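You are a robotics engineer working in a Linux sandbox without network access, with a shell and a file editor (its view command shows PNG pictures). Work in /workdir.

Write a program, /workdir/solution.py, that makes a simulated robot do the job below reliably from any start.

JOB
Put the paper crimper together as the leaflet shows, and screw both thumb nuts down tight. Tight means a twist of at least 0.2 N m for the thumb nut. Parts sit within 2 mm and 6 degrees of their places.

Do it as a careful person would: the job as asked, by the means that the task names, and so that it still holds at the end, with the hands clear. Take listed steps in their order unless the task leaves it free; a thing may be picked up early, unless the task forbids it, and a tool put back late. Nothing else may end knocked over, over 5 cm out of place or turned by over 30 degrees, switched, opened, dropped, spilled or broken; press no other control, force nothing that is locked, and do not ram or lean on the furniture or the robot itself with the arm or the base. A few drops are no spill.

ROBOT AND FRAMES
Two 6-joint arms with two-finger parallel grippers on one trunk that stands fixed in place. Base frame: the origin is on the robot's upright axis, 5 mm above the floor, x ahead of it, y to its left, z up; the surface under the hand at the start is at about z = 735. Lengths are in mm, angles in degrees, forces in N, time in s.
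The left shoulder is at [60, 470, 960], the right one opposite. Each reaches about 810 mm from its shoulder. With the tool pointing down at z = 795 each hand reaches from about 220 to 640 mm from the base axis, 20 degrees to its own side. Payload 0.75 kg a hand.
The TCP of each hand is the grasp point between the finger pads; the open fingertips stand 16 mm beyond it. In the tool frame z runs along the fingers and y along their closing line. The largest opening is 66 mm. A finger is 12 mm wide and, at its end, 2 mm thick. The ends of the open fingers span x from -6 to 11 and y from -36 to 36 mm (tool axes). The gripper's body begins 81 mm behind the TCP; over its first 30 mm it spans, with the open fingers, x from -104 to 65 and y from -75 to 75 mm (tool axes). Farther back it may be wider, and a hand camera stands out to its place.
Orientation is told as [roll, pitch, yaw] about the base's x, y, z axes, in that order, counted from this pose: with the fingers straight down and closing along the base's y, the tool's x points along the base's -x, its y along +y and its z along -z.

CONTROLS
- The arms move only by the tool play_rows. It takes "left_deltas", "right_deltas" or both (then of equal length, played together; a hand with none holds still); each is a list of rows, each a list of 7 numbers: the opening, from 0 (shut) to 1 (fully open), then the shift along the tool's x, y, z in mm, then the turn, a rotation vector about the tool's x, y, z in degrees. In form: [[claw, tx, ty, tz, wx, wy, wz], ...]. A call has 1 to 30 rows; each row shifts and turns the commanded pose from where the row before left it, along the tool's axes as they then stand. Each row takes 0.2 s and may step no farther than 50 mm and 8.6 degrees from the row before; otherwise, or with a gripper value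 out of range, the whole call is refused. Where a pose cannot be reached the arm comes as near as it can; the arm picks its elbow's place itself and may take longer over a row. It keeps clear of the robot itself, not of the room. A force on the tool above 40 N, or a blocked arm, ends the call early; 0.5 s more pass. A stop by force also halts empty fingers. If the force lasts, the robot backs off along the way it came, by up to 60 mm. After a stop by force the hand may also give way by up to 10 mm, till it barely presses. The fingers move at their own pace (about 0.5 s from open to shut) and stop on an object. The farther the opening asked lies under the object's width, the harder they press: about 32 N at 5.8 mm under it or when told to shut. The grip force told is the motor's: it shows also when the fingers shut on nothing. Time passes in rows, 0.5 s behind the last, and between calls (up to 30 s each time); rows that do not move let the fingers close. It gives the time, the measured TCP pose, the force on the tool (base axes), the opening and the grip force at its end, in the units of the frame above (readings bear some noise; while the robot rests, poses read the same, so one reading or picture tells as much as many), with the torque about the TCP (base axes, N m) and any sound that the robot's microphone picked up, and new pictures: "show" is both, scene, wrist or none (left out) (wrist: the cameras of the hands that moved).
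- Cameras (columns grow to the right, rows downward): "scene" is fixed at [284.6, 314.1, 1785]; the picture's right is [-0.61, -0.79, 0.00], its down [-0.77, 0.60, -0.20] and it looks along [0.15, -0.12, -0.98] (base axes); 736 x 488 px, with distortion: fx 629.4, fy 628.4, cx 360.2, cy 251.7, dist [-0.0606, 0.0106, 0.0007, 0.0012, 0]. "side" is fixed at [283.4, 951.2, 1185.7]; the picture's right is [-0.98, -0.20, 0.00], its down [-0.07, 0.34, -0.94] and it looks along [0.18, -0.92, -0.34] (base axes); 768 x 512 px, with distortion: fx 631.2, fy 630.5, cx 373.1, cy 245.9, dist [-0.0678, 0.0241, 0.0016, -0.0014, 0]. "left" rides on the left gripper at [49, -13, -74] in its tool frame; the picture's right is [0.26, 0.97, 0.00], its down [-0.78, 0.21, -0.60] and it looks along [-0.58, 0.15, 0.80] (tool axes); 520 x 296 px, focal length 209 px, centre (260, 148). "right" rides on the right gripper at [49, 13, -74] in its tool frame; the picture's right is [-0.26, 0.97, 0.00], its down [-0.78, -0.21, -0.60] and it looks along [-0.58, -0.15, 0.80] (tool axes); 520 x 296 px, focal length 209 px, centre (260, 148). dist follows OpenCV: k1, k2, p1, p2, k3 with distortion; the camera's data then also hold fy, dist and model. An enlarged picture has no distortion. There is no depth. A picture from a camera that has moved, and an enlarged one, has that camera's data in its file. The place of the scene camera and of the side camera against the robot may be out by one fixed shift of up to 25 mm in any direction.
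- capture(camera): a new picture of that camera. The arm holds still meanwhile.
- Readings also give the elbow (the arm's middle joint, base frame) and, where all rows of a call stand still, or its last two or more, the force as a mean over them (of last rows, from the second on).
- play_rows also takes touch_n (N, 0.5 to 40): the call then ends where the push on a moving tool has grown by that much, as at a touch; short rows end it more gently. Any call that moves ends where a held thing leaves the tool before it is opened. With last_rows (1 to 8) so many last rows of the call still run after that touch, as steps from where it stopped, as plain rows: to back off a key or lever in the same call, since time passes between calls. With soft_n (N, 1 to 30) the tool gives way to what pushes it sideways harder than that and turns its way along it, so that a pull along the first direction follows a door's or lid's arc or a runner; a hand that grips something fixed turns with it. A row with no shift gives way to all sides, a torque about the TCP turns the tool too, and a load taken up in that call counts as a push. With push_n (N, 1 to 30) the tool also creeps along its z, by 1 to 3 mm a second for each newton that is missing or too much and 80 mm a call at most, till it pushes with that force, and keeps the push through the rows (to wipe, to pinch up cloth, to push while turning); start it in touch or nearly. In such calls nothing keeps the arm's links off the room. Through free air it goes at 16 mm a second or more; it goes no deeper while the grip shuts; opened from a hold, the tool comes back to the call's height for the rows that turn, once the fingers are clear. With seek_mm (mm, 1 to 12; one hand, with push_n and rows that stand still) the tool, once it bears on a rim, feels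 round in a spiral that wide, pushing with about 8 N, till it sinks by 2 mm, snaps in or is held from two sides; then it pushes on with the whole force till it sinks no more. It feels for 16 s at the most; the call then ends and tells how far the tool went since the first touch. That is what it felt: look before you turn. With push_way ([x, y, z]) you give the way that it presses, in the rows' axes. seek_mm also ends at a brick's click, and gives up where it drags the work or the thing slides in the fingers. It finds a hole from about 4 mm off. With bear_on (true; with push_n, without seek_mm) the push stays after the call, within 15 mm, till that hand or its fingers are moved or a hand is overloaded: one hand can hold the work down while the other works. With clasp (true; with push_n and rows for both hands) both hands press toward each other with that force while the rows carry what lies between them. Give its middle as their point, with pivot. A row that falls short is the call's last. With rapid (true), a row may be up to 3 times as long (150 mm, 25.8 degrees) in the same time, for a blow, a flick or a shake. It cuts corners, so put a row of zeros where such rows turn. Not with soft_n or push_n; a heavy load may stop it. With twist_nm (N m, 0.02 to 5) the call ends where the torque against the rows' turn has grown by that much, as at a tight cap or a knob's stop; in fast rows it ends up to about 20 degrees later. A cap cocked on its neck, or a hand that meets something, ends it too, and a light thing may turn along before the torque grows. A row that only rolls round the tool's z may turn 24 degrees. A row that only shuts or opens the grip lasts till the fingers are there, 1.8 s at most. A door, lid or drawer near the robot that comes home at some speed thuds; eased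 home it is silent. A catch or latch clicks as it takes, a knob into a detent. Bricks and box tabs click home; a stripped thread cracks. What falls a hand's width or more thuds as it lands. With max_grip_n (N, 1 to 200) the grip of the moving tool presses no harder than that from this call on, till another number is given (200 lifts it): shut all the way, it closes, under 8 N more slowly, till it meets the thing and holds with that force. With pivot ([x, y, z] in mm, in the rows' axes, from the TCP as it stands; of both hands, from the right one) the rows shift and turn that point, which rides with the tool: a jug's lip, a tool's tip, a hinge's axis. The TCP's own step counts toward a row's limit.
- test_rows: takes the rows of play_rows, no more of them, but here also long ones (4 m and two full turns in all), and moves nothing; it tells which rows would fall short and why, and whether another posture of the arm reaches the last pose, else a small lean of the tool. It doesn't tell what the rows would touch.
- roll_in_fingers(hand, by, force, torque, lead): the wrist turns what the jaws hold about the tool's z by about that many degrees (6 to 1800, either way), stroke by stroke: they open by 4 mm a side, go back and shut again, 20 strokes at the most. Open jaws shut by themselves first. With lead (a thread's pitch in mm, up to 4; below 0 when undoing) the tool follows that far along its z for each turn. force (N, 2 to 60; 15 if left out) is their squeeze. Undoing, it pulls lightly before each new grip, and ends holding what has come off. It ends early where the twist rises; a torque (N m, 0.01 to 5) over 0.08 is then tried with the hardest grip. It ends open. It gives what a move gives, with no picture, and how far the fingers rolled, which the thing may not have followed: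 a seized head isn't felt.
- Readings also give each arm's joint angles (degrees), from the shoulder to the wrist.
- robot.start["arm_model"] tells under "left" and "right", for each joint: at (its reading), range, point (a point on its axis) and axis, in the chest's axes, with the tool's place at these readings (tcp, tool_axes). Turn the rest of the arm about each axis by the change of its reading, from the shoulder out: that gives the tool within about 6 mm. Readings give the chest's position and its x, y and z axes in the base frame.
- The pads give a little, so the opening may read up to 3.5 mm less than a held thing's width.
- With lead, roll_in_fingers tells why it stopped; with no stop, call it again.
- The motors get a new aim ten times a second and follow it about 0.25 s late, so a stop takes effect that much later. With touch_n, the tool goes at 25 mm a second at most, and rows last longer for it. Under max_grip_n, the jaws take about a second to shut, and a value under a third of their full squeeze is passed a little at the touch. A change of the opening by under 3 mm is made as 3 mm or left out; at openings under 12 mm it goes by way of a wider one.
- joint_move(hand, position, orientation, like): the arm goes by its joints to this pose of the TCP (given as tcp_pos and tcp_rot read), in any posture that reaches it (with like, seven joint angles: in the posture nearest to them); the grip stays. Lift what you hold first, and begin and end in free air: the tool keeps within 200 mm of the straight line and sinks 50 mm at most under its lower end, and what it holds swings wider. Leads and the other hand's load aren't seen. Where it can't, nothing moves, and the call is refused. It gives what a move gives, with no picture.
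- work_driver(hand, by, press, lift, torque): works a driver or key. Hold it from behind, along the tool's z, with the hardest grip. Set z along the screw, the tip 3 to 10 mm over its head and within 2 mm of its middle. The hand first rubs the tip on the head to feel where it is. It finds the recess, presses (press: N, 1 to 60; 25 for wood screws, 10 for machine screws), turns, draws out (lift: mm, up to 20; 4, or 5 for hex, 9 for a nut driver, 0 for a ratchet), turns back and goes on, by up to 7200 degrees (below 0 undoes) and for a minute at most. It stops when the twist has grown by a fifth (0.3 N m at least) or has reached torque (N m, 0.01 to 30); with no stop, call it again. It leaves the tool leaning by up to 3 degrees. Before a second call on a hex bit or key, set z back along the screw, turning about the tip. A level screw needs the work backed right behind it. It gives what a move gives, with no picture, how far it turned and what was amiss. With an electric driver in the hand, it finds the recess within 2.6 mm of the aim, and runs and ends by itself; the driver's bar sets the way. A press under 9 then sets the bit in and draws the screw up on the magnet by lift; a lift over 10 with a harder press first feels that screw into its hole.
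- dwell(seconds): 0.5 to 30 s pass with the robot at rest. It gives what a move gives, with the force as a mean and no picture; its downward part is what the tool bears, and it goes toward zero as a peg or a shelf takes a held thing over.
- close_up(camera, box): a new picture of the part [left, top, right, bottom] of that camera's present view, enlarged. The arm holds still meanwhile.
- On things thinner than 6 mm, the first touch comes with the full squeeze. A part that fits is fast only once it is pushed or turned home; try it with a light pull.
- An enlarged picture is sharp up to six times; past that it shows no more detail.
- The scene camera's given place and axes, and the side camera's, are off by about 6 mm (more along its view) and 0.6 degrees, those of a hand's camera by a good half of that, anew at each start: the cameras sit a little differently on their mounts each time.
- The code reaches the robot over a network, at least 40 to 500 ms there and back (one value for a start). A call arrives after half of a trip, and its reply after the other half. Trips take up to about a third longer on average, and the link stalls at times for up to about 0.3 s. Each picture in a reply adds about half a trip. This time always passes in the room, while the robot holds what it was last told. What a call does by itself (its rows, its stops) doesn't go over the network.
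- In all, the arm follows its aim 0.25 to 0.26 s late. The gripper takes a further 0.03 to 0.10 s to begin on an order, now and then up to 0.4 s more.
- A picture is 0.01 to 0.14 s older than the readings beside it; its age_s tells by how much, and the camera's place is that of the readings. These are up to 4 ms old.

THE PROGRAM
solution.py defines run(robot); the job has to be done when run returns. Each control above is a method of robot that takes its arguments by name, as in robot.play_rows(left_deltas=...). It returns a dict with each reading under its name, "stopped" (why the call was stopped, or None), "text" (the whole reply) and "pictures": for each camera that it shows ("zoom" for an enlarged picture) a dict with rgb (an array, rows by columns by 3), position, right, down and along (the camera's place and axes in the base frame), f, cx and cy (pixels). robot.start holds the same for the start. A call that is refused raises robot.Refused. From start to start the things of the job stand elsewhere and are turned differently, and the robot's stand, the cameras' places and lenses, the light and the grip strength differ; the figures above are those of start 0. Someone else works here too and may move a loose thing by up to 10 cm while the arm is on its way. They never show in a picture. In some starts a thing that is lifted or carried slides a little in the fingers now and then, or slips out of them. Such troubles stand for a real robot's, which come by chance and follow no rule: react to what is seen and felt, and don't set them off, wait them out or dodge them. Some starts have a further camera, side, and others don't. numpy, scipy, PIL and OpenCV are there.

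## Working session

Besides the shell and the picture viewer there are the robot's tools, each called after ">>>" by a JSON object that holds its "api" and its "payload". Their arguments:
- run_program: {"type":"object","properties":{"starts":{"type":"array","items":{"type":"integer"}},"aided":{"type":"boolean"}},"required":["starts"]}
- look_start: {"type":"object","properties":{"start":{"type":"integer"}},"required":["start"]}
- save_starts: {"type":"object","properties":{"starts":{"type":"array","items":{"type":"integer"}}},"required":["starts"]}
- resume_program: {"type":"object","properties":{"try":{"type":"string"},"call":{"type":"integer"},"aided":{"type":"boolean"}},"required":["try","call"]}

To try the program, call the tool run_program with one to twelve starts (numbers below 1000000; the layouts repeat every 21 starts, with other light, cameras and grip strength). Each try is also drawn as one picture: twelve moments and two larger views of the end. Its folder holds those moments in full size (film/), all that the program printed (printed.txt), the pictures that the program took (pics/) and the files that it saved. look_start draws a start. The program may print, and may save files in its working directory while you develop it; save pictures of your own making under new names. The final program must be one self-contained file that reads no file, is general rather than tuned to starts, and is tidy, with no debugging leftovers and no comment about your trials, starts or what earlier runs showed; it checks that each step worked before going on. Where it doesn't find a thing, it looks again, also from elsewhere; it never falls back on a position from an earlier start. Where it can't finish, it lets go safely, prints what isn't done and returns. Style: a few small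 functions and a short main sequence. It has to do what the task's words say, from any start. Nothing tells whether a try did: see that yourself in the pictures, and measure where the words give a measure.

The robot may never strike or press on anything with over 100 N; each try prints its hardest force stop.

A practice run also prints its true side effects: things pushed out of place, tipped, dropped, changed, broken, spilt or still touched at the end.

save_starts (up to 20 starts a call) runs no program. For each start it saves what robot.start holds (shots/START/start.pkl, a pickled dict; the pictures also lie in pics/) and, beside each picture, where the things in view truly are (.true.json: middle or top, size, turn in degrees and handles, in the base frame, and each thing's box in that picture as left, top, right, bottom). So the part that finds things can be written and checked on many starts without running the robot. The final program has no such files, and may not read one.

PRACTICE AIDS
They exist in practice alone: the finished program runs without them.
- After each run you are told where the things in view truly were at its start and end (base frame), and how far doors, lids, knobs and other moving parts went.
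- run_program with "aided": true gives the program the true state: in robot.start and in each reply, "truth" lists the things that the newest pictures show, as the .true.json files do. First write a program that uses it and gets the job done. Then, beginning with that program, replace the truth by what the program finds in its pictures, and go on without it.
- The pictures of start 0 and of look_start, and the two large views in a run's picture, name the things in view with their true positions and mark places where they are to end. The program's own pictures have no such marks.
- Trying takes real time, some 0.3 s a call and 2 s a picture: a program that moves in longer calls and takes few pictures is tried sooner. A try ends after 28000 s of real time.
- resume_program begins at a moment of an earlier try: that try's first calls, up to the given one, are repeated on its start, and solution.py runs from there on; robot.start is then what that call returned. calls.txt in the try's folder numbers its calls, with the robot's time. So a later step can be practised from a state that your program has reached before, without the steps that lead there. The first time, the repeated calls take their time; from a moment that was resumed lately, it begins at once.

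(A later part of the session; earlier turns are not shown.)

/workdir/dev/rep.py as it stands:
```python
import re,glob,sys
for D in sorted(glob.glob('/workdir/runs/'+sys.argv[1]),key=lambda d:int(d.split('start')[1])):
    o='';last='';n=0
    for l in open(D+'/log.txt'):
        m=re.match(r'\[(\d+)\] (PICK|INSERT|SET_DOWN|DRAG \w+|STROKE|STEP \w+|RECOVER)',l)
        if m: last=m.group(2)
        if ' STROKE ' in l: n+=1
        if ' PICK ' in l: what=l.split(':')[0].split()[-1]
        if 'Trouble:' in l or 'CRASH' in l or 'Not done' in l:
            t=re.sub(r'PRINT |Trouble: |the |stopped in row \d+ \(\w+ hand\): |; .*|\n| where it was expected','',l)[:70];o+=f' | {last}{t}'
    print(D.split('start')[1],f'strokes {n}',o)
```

>>> {"api": "run_program", "payload": {"starts": [309,310,311,312,313,315,316,317,318,319,320,321]}}

```text
start 309: the program ran to its end; ended at 2431 s after 1373 calls; force stops 0; side effects: none; picture: runs/045_start309/film.png
truly, at the start (base frame, mm): crimper frame middle [532.0, 183.0, 797.0], turned -108.0 degrees; drive roller middle [608.0, -34.0, 770.0], turned 104.0 degrees; upper roller middle [542.0, -35.0, 770.0], turned -101.0 degrees; bearing block middle [391.0, 11.0, 746.0], turned -114.0 degrees; bearing block middle [311.0, 9.0, 746.0], turned 61.0 degrees; top plate middle [476.0, -51.0, 762.0], turned -80.0 degrees; thumb nut middle [677.0, -196.0, 754.0], turned -47.0 degrees; thumb nut middle [602.0, -215.0, 754.0], turned 93.0 degrees; crimper parts board middle [559.0, -103.0, 757.0], turned -80.0 degrees
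truly, at the end (base frame, mm): crimper frame middle [528.0, 253.0, 797.0], turned -111.0 degrees; drive roller middle [524.0, 244.0, 785.0], turned 159.0 degrees; upper roller middle [528.0, 252.0, 814.0], turned 159.0 degrees; bearing block middle [514.0, 215.0, 827.0], turned -111.0 degrees; bearing block middle [542.0, 290.0, 827.0], turned 69.0 degrees; top plate middle [529.0, 252.0, 840.0], turned -111.0 degrees; thumb nut middle [532.0, 209.0, 852.0], turned -2.0 degrees; thumb nut middle [525.0, 297.0, 852.0], turned 111.0 degrees
A thumb nut is down, with 0.39 N m at th
A thumb nut is down, with 0.39 N m at th
The crimper is assembled and both thumb

start 310: the program ran to its end; ended at 2136 s after 1216 calls; force stops 0; side effects: none; picture: runs/045_start310/film.png
truly, at the start (base frame, mm): crimper frame middle [526.0, 16.0, 791.0], turned -86.0 degrees; drive roller middle [614.0, -170.0, 764.0], turned 84.0 degrees; upper roller middle [550.0, -158.0, 764.0], turned -92.0 degrees; bearing block middle [634.0, -407.0, 740.0], turned 136.0 degrees; bearing block middle [299.0, -244.0, 740.0], turned 150.0 degrees; top plate middle [482.0, -160.0, 756.0], turned -92.0 degrees; thumb nut middle [279.0, -55.0, 740.0], turned 28.0 degrees; thumb nut middle [449.0, -367.0, 743.0], turned 8.0 degrees; crimper parts board middle [552.0, -228.0, 752.0], turned -92.0 degrees
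truly, at the end (base frame, mm): crimper frame middle [509.0, 240.0, 791.0], turned -88.0 degrees; drive roller middle [510.0, 230.0, 779.0], turned -178.0 degrees; upper roller middle [510.0, 239.0, 809.0], turned -178.0 degrees; bearing block middle [508.0, 279.0, 822.0], turned -88.0 degrees; bearing block middle [511.0, 199.0, 822.0], turned 92.0 degrees; top plate middle [509.0, 240.0, 834.0], turned -88.0 degrees; thumb nut middle [530.0, 200.0, 846.0], turned -161.0 degrees; thumb nut middle [489.0, 279.0, 846.0], turned 118.0 degrees; crimper parts board middle [545.0, -214.0, 752.0], turned -91.0 degrees
A thumb nut is down, with 0.36 N m at th
A thumb nut is down, with 0.36 N m at th
The crimper is assembled and both thumb

start 311: the program ran to its end; ended at 1812 s after 1145 calls; force stops 0; side effects: none; picture: runs/045_start311/film.png
truly, at the start (base frame, mm): crimper frame middle [520.0, 250.0, 800.0], turned -79.0 degrees; drive roller middle [622.0, 32.0, 773.0], turned 83.0 degrees; upper roller middle [558.0, 47.0, 773.0], turned -97.0 degrees; bearing block middle [649.0, -179.0, 751.0], turned 70.0 degrees; bearing block middle [381.0, 47.0, 749.0], turned -100.0 degrees; top plate middle [490.0, 47.0, 765.0], turned -94.0 degrees; thumb nut middle [535.0, -248.0, 749.0], turned 58.0 degrees; thumb nut middle [477.0, -245.0, 749.0], turned -51.0 degrees; crimper parts board middle [558.0, -23.0, 761.0], turned -94.0 degrees
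truly, at the end (base frame, mm): crimper frame middle [518.0, 248.0, 800.0], turned -81.0 degrees; drive roller middle [520.0, 237.0, 788.0], turned -171.0 degrees; upper roller middle [518.0, 248.0, 817.0], turned -171.0 degrees; bearing block middle [511.0, 287.0, 830.0], turned -81.0 degrees; bearing block middle [524.0, 209.0, 830.0], turned -81.0 degrees; top plate middle [517.0, 248.0, 843.0], turned -80.0 degrees; thumb nut middle [493.0, 285.0, 855.0], turned 141.0 degrees; thumb nut middle [543.0, 212.0, 855.0], turned 17.0 degrees
A thumb nut is down, with 0.37 N m at th
A thumb nut is down, with 0.46 N m at th
The crimper is assembled and both thumb

start 312: the program ran to its end; ended at 2195 s after 1240 calls; force stops 0; side effects: none; picture: runs/045_start312/film.png
truly, at the start (base frame, mm): crimper frame middle [546.0, 234.0, 803.0], turned -77.0 degrees; drive roller middle [600.0, 42.0, 776.0], turned 98.0 degrees; upper roller middle [535.0, 40.0, 776.0], turned -73.0 degrees; bearing block middle [445.0, -292.0, 753.0], turned 81.0 degrees; bearing block middle [515.0, -136.0, 761.0], turned -119.0 degrees; top plate middle [469.0, 22.0, 768.0], turned -79.0 degrees; thumb nut middle [401.0, -144.0, 752.0], turned -67.0 degrees; thumb nut middle [614.0, -227.0, 752.0], turned -160.0 degrees; crimper parts board middle [553.0, -28.0, 764.0], turned -79.0 degrees
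truly, at the end (base frame, mm): crimper frame middle [515.0, 268.0, 803.0], turned -80.0 degrees; drive roller middle [517.0, 257.0, 791.0], turned -170.0 degrees; upper roller middle [515.0, 269.0, 821.0], turned -170.0 degrees; bearing block middle [508.0, 308.0, 834.0], turned -80.0 degrees; bearing block middle [522.0, 229.0, 834.0], turned 100.0 degrees; top plate middle [514.0, 269.0, 846.0], turned -80.0 degrees; thumb nut middle [490.0, 305.0, 858.0], turned -18.0 degrees; thumb nut middle [540.0, 232.0, 858.0], turned -63.0 degrees
A thumb nut is down, with 0.35 N m at th
A thumb nut is down, with 0.39 N m at th
The crimper is assembled and both thumb

start 313: the program ran to its end; ended at 1593 s after 1028 calls; force stops 0; side effects: none; picture: runs/045_start313/film.png
truly, at the start (base frame, mm): crimper frame middle [489.0, 323.0, 794.0], turned -101.0 degrees; drive roller middle [584.0, 88.0, 767.0], turned 88.0 degrees; upper roller middle [519.0, 96.0, 767.0], turned -84.0 degrees; bearing block middle [642.0, 164.0, 744.0], turned 120.0 degrees; bearing block middle [301.0, 107.0, 743.0], turned -166.0 degrees; top plate middle [451.0, 88.0, 759.0], turned -87.0 degrees; thumb nut middle [486.0, -12.0, 751.0], turned 160.0 degrees; thumb nut middle [283.0, 56.0, 743.0], turned 166.0 degrees; crimper parts board middle [527.0, 26.0, 755.0], turned -87.0 degrees; crimper leaflet middle [773.0, 316.0, 868.0], turned -89.0 degrees
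truly, at the end (base frame, mm): crimper frame middle [488.0, 323.0, 794.0], turned -102.0 degrees; drive roller middle [486.0, 313.0, 782.0], turned 168.0 degrees; upper roller middle [488.0, 323.0, 811.0], turned 168.0 degrees; bearing block middle [480.0, 284.0, 824.0], turned 78.0 degrees; bearing block middle [496.0, 362.0, 824.0], turned -102.0 degrees; top plate middle [487.0, 323.0, 837.0], turned -102.0 degrees; thumb nut middle [478.0, 366.0, 849.0], turned -128.0 degrees; thumb nut middle [498.0, 280.0, 849.0], turned 126.0 degrees
A thumb nut is down, with 0.35 N m at th
A thumb nut is down, with 0.33 N m at th
The crimper is assembled and both thumb

start 315: the program ran to its end; ended at 1969 s after 1191 calls; force stops 0; side effects: none; picture: runs/045_start315/film.png
truly, at the start (base frame, mm): crimper frame middle [562.0, 289.0, 807.0], turned -94.0 degrees; drive roller middle [565.0, 66.0, 780.0], turned 87.0 degrees; upper roller middle [500.0, 76.0, 780.0], turned -84.0 degrees; bearing block middle [497.0, -111.0, 764.0], turned -7.0 degrees; bearing block middle [472.0, -68.0, 764.0], turned -72.0 degrees; top plate middle [432.0, 70.0, 772.0], turned -90.0 degrees; thumb nut middle [315.0, 104.0, 756.0], turned -107.0 degrees; thumb nut middle [344.0, -187.0, 756.0], turned -148.0 degrees; crimper parts board middle [506.0, 6.0, 767.0], turned -90.0 degrees
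truly, at the end (base frame, mm): crimper frame middle [553.0, 308.0, 807.0], turned -92.0 degrees; drive roller middle [552.0, 298.0, 795.0], turned 178.0 degrees; upper roller middle [553.0, 307.0, 824.0], turned 178.0 degrees; bearing block middle [551.0, 268.0, 837.0], turned 88.0 degrees; bearing block middle [554.0, 348.0, 837.0], turned 88.0 degrees; top plate middle [552.0, 308.0, 850.0], turned -92.0 degrees; thumb nut middle [570.0, 267.0, 862.0], turned 55.0 degrees; thumb nut middle [535.0, 349.0, 862.0], turned -163.0 degrees
A thumb nut is down, with 0.30 N m at th
A thumb nut is down, with 0.31 N m at th
The crimper is assembled and both thumb

start 316: the program ran to its end; ended at 1456 s after 828 calls; force stops 0; side effects: none; picture: runs/045_start316/film.png
truly, at the start (base frame, mm): crimper frame middle [566.0, 90.0, 806.0], turned -77.0 degrees; drive roller middle [569.0, -154.0, 779.0], turned 86.0 degrees; upper roller middle [504.0, -142.0, 779.0], turned -93.0 degrees; bearing block middle [363.0, -290.0, 755.0], turned -177.0 degrees; bearing block middle [491.0, -258.0, 763.0], turned 39.0 degrees; top plate middle [436.0, -146.0, 771.0], turned -91.0 degrees; thumb nut middle [499.0, -324.0, 763.0], turned 5.0 degrees; thumb nut middle [341.0, -163.0, 755.0], turned 40.0 degrees; crimper parts board middle [508.0, -212.0, 766.0], turned -91.0 degrees
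truly, at the end (base frame, mm): crimper frame middle [485.0, 218.0, 806.0], turned -79.0 degrees; drive roller middle [486.0, 209.0, 794.0], turned -169.0 degrees; upper roller middle [485.0, 219.0, 823.0], turned -169.0 degrees; bearing block middle [478.0, 257.0, 836.0], turned -79.0 degrees; bearing block middle [492.0, 179.0, 836.0], turned -79.0 degrees; top plate middle [484.0, 219.0, 849.0], turned -79.0 degrees; thumb nut middle [544.0, -225.0, 763.0], turned 94.0 degrees; thumb nut middle [185.0, -32.0, 755.0], turned -173.0 degrees
Not done: screw the first thumb nut down

start 317: the program ran to its end; ended at 2310 s after 1598 calls; force stops 0; side effects: none; picture: runs/045_start317/film.png
truly, at the start (base frame, mm): crimper frame middle [543.0, 294.0, 794.0], turned -116.0 degrees; drive roller middle [583.0, 78.0, 767.0], turned 90.0 degrees; upper roller middle [517.0, 84.0, 767.0], turned -88.0 degrees; bearing block middle [470.0, -113.0, 751.0], turned 106.0 degrees; bearing block middle [468.0, 158.0, 744.0], turned -16.0 degrees; top plate middle [450.0, 75.0, 759.0], turned -86.0 degrees; thumb nut middle [480.0, -185.0, 743.0], turned -153.0 degrees; thumb nut middle [303.0, -15.0, 743.0], turned 113.0 degrees; crimper parts board middle [527.0, 15.0, 754.0], turned -86.0 degrees
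truly, at the end (base frame, mm): crimper frame middle [541.0, 293.0, 794.0], turned -117.0 degrees; drive roller middle [536.0, 284.0, 782.0], turned 153.0 degrees; upper roller middle [541.0, 293.0, 811.0], turned -27.0 degrees; bearing block middle [523.0, 258.0, 824.0], turned -117.0 degrees; bearing block middle [559.0, 329.0, 824.0], turned -117.0 degrees; top plate middle [540.0, 293.0, 837.0], turned 63.0 degrees; thumb nut middle [409.0, -181.0, 748.0], turned -40.0 degrees; thumb nut middle [540.0, 249.0, 849.0], turned 63.0 degrees
A thumb nut is down, with 0.37 N m at th
Not done: screw the second thumb nut dow

start 318: the program ran to its end; ended at 317 s after 181 calls; force stops 0; side effects: crimp block0 is still touched; picture: runs/045_start318/film.png
truly, at the start (base frame, mm): crimper frame middle [489.0, 314.0, 791.0], turned -77.0 degrees; drive roller middle [544.0, 117.0, 764.0], turned 102.0 degrees; upper roller middle [478.0, 115.0, 764.0], turned -86.0 degrees; bearing block middle [591.0, 119.0, 748.0], turned -178.0 degrees; bearing block middle [561.0, -156.0, 740.0], turned -40.0 degrees; top plate middle [412.0, 97.0, 756.0], turned -79.0 degrees; thumb nut middle [439.0, -158.0, 740.0], turned 33.0 degrees; thumb nut middle [567.0, 22.0, 748.0], turned -113.0 degrees; crimper parts board middle [496.0, 47.0, 751.0], turned -79.0 degrees; crimper leaflet middle [745.0, 332.0, 864.0], turned -89.0 degrees
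truly, at the end (base frame, mm): crimper frame middle [489.0, 314.0, 791.0], turned -77.0 degrees; drive roller middle [544.0, 117.0, 764.0], turned 91.0 degrees; upper roller middle [478.0, 115.0, 764.0], turned -169.0 degrees; bearing block middle [574.0, 126.0, 938.0], turned -179.0 degrees; bearing block middle [561.0, -156.0, 740.0], turned -40.0 degrees; top plate middle [412.0, 97.0, 756.0], turned -79.0 degrees; thumb nut middle [430.0, -49.0, 750.0], turned -23.0 degrees; thumb nut middle [399.0, -119.0, 740.0], turned -77.0 degrees; crimper parts board middle [496.0, 47.0, 751.0], turned -79.0 degrees; crimper leaflet middle [745.0, 332.0, 864.0], turned -89.0 degrees
Not done: scramble, fit the drive roller

start 319: the program ran to its end; ended at 2212 s after 1113 calls; force stops 0; side effects: none; picture: runs/045_start319/film.png
truly, at the start (base frame, mm): crimper frame middle [540.0, 245.0, 795.0], turned -89.0 degrees; drive roller middle [643.0, 57.0, 768.0], turned 95.0 degrees; upper roller middle [578.0, 59.0, 768.0], turned -78.0 degrees; bearing block middle [304.0, 3.0, 745.0], turned 8.0 degrees; bearing block middle [556.0, -205.0, 745.0], turned 68.0 degrees; top plate middle [511.0, 46.0, 760.0], turned -83.0 degrees; thumb nut middle [426.0, -133.0, 744.0], turned 113.0 degrees; thumb nut middle [501.0, -258.0, 744.0], turned -140.0 degrees; crimper parts board middle [591.0, -9.0, 756.0], turned -83.0 degrees
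truly, at the end (base frame, mm): crimper frame middle [528.0, 269.0, 795.0], turned -88.0 degrees; drive roller middle [528.0, 258.0, 783.0], turned 158.0 degrees; upper roller middle [528.0, 269.0, 813.0], turned -178.0 degrees; bearing block middle [529.0, 229.0, 826.0], turned -88.0 degrees; bearing block middle [526.0, 309.0, 826.0], turned -88.0 degrees; top plate middle [527.0, 270.0, 838.0], turned -88.0 degrees; thumb nut middle [507.0, 309.0, 850.0], turned -38.0 degrees; thumb nut middle [548.0, 230.0, 850.0], turned -139.0 degrees
A thumb nut is down, with 0.37 N m at th
A thumb nut is down, with 0.37 N m at th
The crimper is assembled and both thumb

start 320: the program ran to its end; ended at 1802 s after 1079 calls; force stops 0; side effects: none; picture: runs/045_start320/film.png
truly, at the start (base frame, mm): crimper frame middle [455.0, 253.0, 805.0], turned -67.0 degrees; drive roller middle [562.0, 43.0, 778.0], turned 98.0 degrees; upper roller middle [496.0, 43.0, 778.0], turned -78.0 degrees; bearing block middle [509.0, -235.0, 755.0], turned 153.0 degrees; bearing block middle [302.0, -220.0, 755.0], turned -154.0 degrees; top plate middle [430.0, 28.0, 770.0], turned -81.0 degrees; thumb nut middle [565.0, -117.0, 762.0], turned 110.0 degrees; thumb nut middle [502.0, -94.0, 762.0], turned -179.0 degrees; crimper parts board middle [512.0, -25.0, 766.0], turned -81.0 degrees
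truly, at the end (base frame, mm): crimper frame middle [455.0, 253.0, 805.0], turned -67.0 degrees; drive roller middle [459.0, 243.0, 793.0], turned -157.0 degrees; upper roller middle [455.0, 252.0, 823.0], turned -157.0 degrees; bearing block middle [470.0, 215.0, 836.0], turned 113.0 degrees; bearing block middle [440.0, 289.0, 836.0], turned 113.0 degrees; top plate middle [455.0, 253.0, 848.0], turned -67.0 degrees; thumb nut middle [422.0, 282.0, 860.0], turned 111.0 degrees; thumb nut middle [488.0, 223.0, 860.0], turned -92.0 degrees
A thumb nut is down, with 0.29 N m at th
A thumb nut is down, with 0.36 N m at th
The crimper is assembled and both thumb

start 321: the program ran to its end; ended at 1989 s after 1140 calls; force stops 0; side effects: none; picture: runs/045_start321/film.png
truly, at the start (base frame, mm): crimper frame middle [471.0, 233.0, 795.0], turned -98.0 degrees; drive roller middle [563.0, 47.0, 768.0], turned 89.0 degrees; upper roller middle [497.0, 57.0, 768.0], turned -95.0 degrees; bearing block middle [337.0, -28.0, 744.0], turned -165.0 degrees; bearing block middle [415.0, -163.0, 745.0], turned 141.0 degrees; top plate middle [429.0, 51.0, 760.0], turned -89.0 degrees; thumb nut middle [620.0, -218.0, 744.0], turned -85.0 degrees; thumb nut middle [622.0, -85.0, 747.0], turned 76.0 degrees; crimper parts board middle [503.0, -13.0, 755.0], turned -89.0 degrees
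truly, at the end (base frame, mm): crimper frame middle [470.0, 233.0, 795.0], turned -98.0 degrees; drive roller middle [468.0, 223.0, 783.0], turned 172.0 degrees; upper roller middle [470.0, 233.0, 812.0], turned 172.0 degrees; bearing block middle [464.0, 194.0, 825.0], turned 82.0 degrees; bearing block middle [476.0, 272.0, 825.0], turned 82.0 degrees; top plate middle [470.0, 233.0, 838.0], turned -99.0 degrees; thumb nut middle [457.0, 275.0, 850.0], turned -18.0 degrees; thumb nut middle [483.0, 191.0, 850.0], turned 48.0 degrees
A thumb nut is down, with 0.30 N m at th
A thumb nut is down, with 0.31 N m at th
The crimper is assembled and both thumb
```

```bash
cd /workdir; python dev/rep.py '045*' | cut -c1-520; for s in 316 317 318; do echo == $s; grep -E "PICK|SET_DOWN|SCRAMBLED|PRINT" runs/045_start$s/log.txt | uniq -f1 | tail -n $([ $s = 317 ] && echo 26 || echo 7) | cut -c1-150; done
```

```text
309 strokes 19  | SET_DOWN[134] right arm cannot make a move: it found no way there | SET_DOWN[215] right arm cannot make a move: it found no way there | PICK[1045] left arm stopped: held thing left tool
310 strokes 18  | SET_DOWN[156] right arm cannot make a move: it found no way there | SET_DOWN[894] right arm stopped: held thing left tool
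311 strokes 18  | DRAG parts[229] no hand can slide parts board
312 strokes 18  | INSERT[555] left arm stopped: held thing left tool
313 strokes 18  | PICK[136] left arm stopped: held thing left tool | PICK[736] right arm stopped: held thing left tool
315 strokes 18  | SET_DOWN[208] right arm cannot make a move: it found no way there | PICK[447] bearing block is not
316 strokes 0  | SET_DOWN[650] right arm stopped: held thing left tool | RECOVER[676] no hand can take thumb nut | RECOVER[700] no hand can take thumb nut | RECOVER[724] no hand can take thumb nut | RECOVER[748] no hand can take thumb nut | RECOVER[772] no hand can take thumb nut | RECOVER[796] no hand can take thumb nut | RECOVER[820] no hand can take thumb nut | RECOVER[828] Not done: screw first thumb nut down, screw second thumb nut dow
317 strokes 9  | PICK[179] bearing block is not | STEP fasten[934] no thumb nut is to be seen | RECOVER[1027] no thumb nut is to be seen | RECOVER[1121] no thumb nut is to be seen | RECOVER[1215] no thumb nut is to be seen | RECOVER[1309] no thumb nut is to be seen | RECOVER[1403] no thumb nut is to be seen | RECOVER[1497] no thumb nut is to be seen | RECOVER[1591] no thumb nut is to be seen | RECOVER[1598] Not done: screw second thumb nut down, put parts board back
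318 strokes 0  | SET_DOWN[172] left arm cannot make a move: it found no way there | RECOVER[172] left arm cannot make a move: it found no way there | RECOVER[172] left arm cannot make a move: it found no way there | RECOVER[172] left arm cannot make a move: it found no way there | RECOVER[172] left arm cannot make a move: it found no way there | RECOVER[172] left arm cannot make a move: it found no way there | RECOVER[172] left arm cannot make a move: it found no way there | RECOVER[172] left arm cannot make a move
319 strokes 18  | SET_DOWN[135] thumb nut is not
320 strokes 18 
321 strokes 20  | SET_DOWN[163] right arm cannot make a move: it found no way there
== 316
[552] PICK bearing block: [322.9  49.9 754.4] yaw -30.2 tilt 0.4 | left lean 0 w 20 cost 0 final True t 943.0
[585] PICK top plate: [446.9 -58.1 769.4] yaw -91.2 tilt 0.2 | left lean 30 w 54 cost 10 final True t 996.6
[638] PICK thumb nut: [309.  -20.3 756.9] yaw 1.8 tilt 47.1 | right lean 18 w 26 cost 7 final False t 1084.3
[649] SET_DOWN [295.   20.  754.4] yaw 90.0 tilt 0.0 t 1108.2
[650] PRINT Trouble: the right arm stopped: stopped in row 7 (right hand): the held thing left the tool; the commanded pose is now the measured one
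[676] PRINT Trouble: no hand can take the thumb nut
[828] PRINT Not done: screw the first thumb nut down, screw the second thumb nut down, put the parts board back
== 317
[120] PICK thumb nut: [ 481.7 -181.9  740.4] yaw -1.0 tilt 0.7 | right lean 1 w 26 cost 0 final False t 136.0
[132] SET_DOWN [ 398.9 -188.3  754.3] yaw 147.0 tilt 7.8 t 160.2
[145] PICK thumb nut: [304.3 -12.1 740.4] yaw 1.0 tilt 0.8 | right lean 6 w 26 cost 0 final False t 188.1
[158] SET_DOWN [ 351.  -326.3  754.3] yaw -95.2 tilt 24.2 t 214.7
[171] PICK bearing block: [ 472.5 -110.2  747.9] yaw 106.2 tilt 0.2 | right lean 5 w 20 cost 12 final False t 241.5
[179] PRINT Trouble: the bearing block is not where it was expected
[219] PICK bearing block: [468.1 160.9 741.3] yaw 164.1 tilt 24.7 | left lean 20 w 20 cost 5 final False t 299.8
[229] SET_DOWN [341.5 -56.9 754.3] yaw 39.3 tilt 19.1 t 321.1
[271] SCRAMBLED
[274] PICK drive roller: [582.8  91.2 763.8] yaw -86.1 tilt 0.0 | left lean 20 w 30 cost 9 final True t 374.5
[314] PICK upper roller: [515.5  87.3 763.5] yaw -85.6 tilt 0.0 | left lean 15 w 30 cost 2 final True t 441.2
[350] PICK bearing block: [566.3 -90.7 747.8] yaw 106.0 tilt 0.2 | right lean 20 w 20 cost 5 final False t 499.1
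[365] SET_DOWN [295.   50.  740.3] yaw 180.0 tilt 0.0 t 531.9
[378] PICK bearing block: [296.8  51.3 740.3] yaw -179.4 tilt 0.2 | left lean 0 w 20 cost 0 final True t 557.2
[412] PICK bearing block: [341.7 -61.7 740.3] yaw 37.1 tilt 0.2 | left lean 15 w 20 cost 2 final True t 610.5
[450] PICK top plate: [448.1  77.8 754.7] yaw -85.9 tilt 0.2 | left lean 5 w 54 cost 3 final True t 672.5
[579] PICK thumb nut: [ 351.9 -323.3  741.3] yaw -0.4 tilt 1.2 | right lean 1 w 26 cost 0 final False t 858.4
[593] SET_DOWN [295.  -10.  740.3] yaw 30.0 tilt 0.0 t 887.5
[606] PICK thumb nut: [296.5  -7.4 740.4] yaw 29.9 tilt 1.0 | left lean 1 w 26 cost 1 final True t 912.9
[846] PRINT A thumb nut is down, with 0.37 N m at the wrist.
[934] PRINT Trouble: no thumb nut is to be seen
[1598] PRINT Not done: screw the second thumb nut down, put the parts board back
== 318
[121] SET_DOWN [ 399.8 -109.   751.9] yaw 13.3 tilt 63.4 t 193.1
[134] PICK thumb nut: [ 437.4 -161.1  742.4] yaw 0.5 tilt 0.4 | right lean 0 w 26 cost 0 final False t 223.1
[146] SET_DOWN [430.5 -64.2 759.9] yaw -96.2 tilt 34.8 t 251.5
[159] PICK bearing block: [593.1 115.9 746.9] yaw 1.7 tilt 0.2 | left lean 35 w 20 cost 22 final False t 280.7
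[171] SET_DOWN [374.1 239.2 751.9] yaw 144.7 tilt 0.9 t 310.3
[172] PRINT Trouble: the left arm cannot make a move: it found no way there; nothing moved
[172] PRINT Not done: scramble, fit the drive roller, fit the upper roller, fit the first bearing block, fit the second bearing block, fit the top pla
```

```bash
cd /workdir && ls && wc -l src/*.py && cat build.py
```

```text
__pycache__
ana0.py
build.py
dev
mont.py
pics
runs
shots
solution.py
src
src_old
start0
v
   74 src/a_geometry.py
  100 src/b_shapes.py
   79 src/c_models.py
  159 src/d_vision.py
  130 src/e_arm.py
  100 src/f_kinds.py
  142 src/g_cell.py
  151 src/h_travel.py
  216 src/i_plan.py
   87 src/j_handling.py
  143 src/k_assembly.py
  138 src/z_main.py
 1519 total
import glob,sys
def source():
    return '\n\n\n'.join(open(f).read().strip('\n') for f in sorted(glob.glob('/workdir/src/*.py')))+'\n'
if __name__=='__main__':
    s=source()
    if 'final' not in sys.argv: s+='\n'+open('/workdir/dev/hooks.py').read().replace("exec(open('/workdir/dev/hooks2.py').read())",open('/workdir/dev/hooks2.py').read()+''.join(open(f).read() for f in sys.argv[1:]))
    compile(s,'solution.py','exec');open('/workdir/solution.py','w').write(s)
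```

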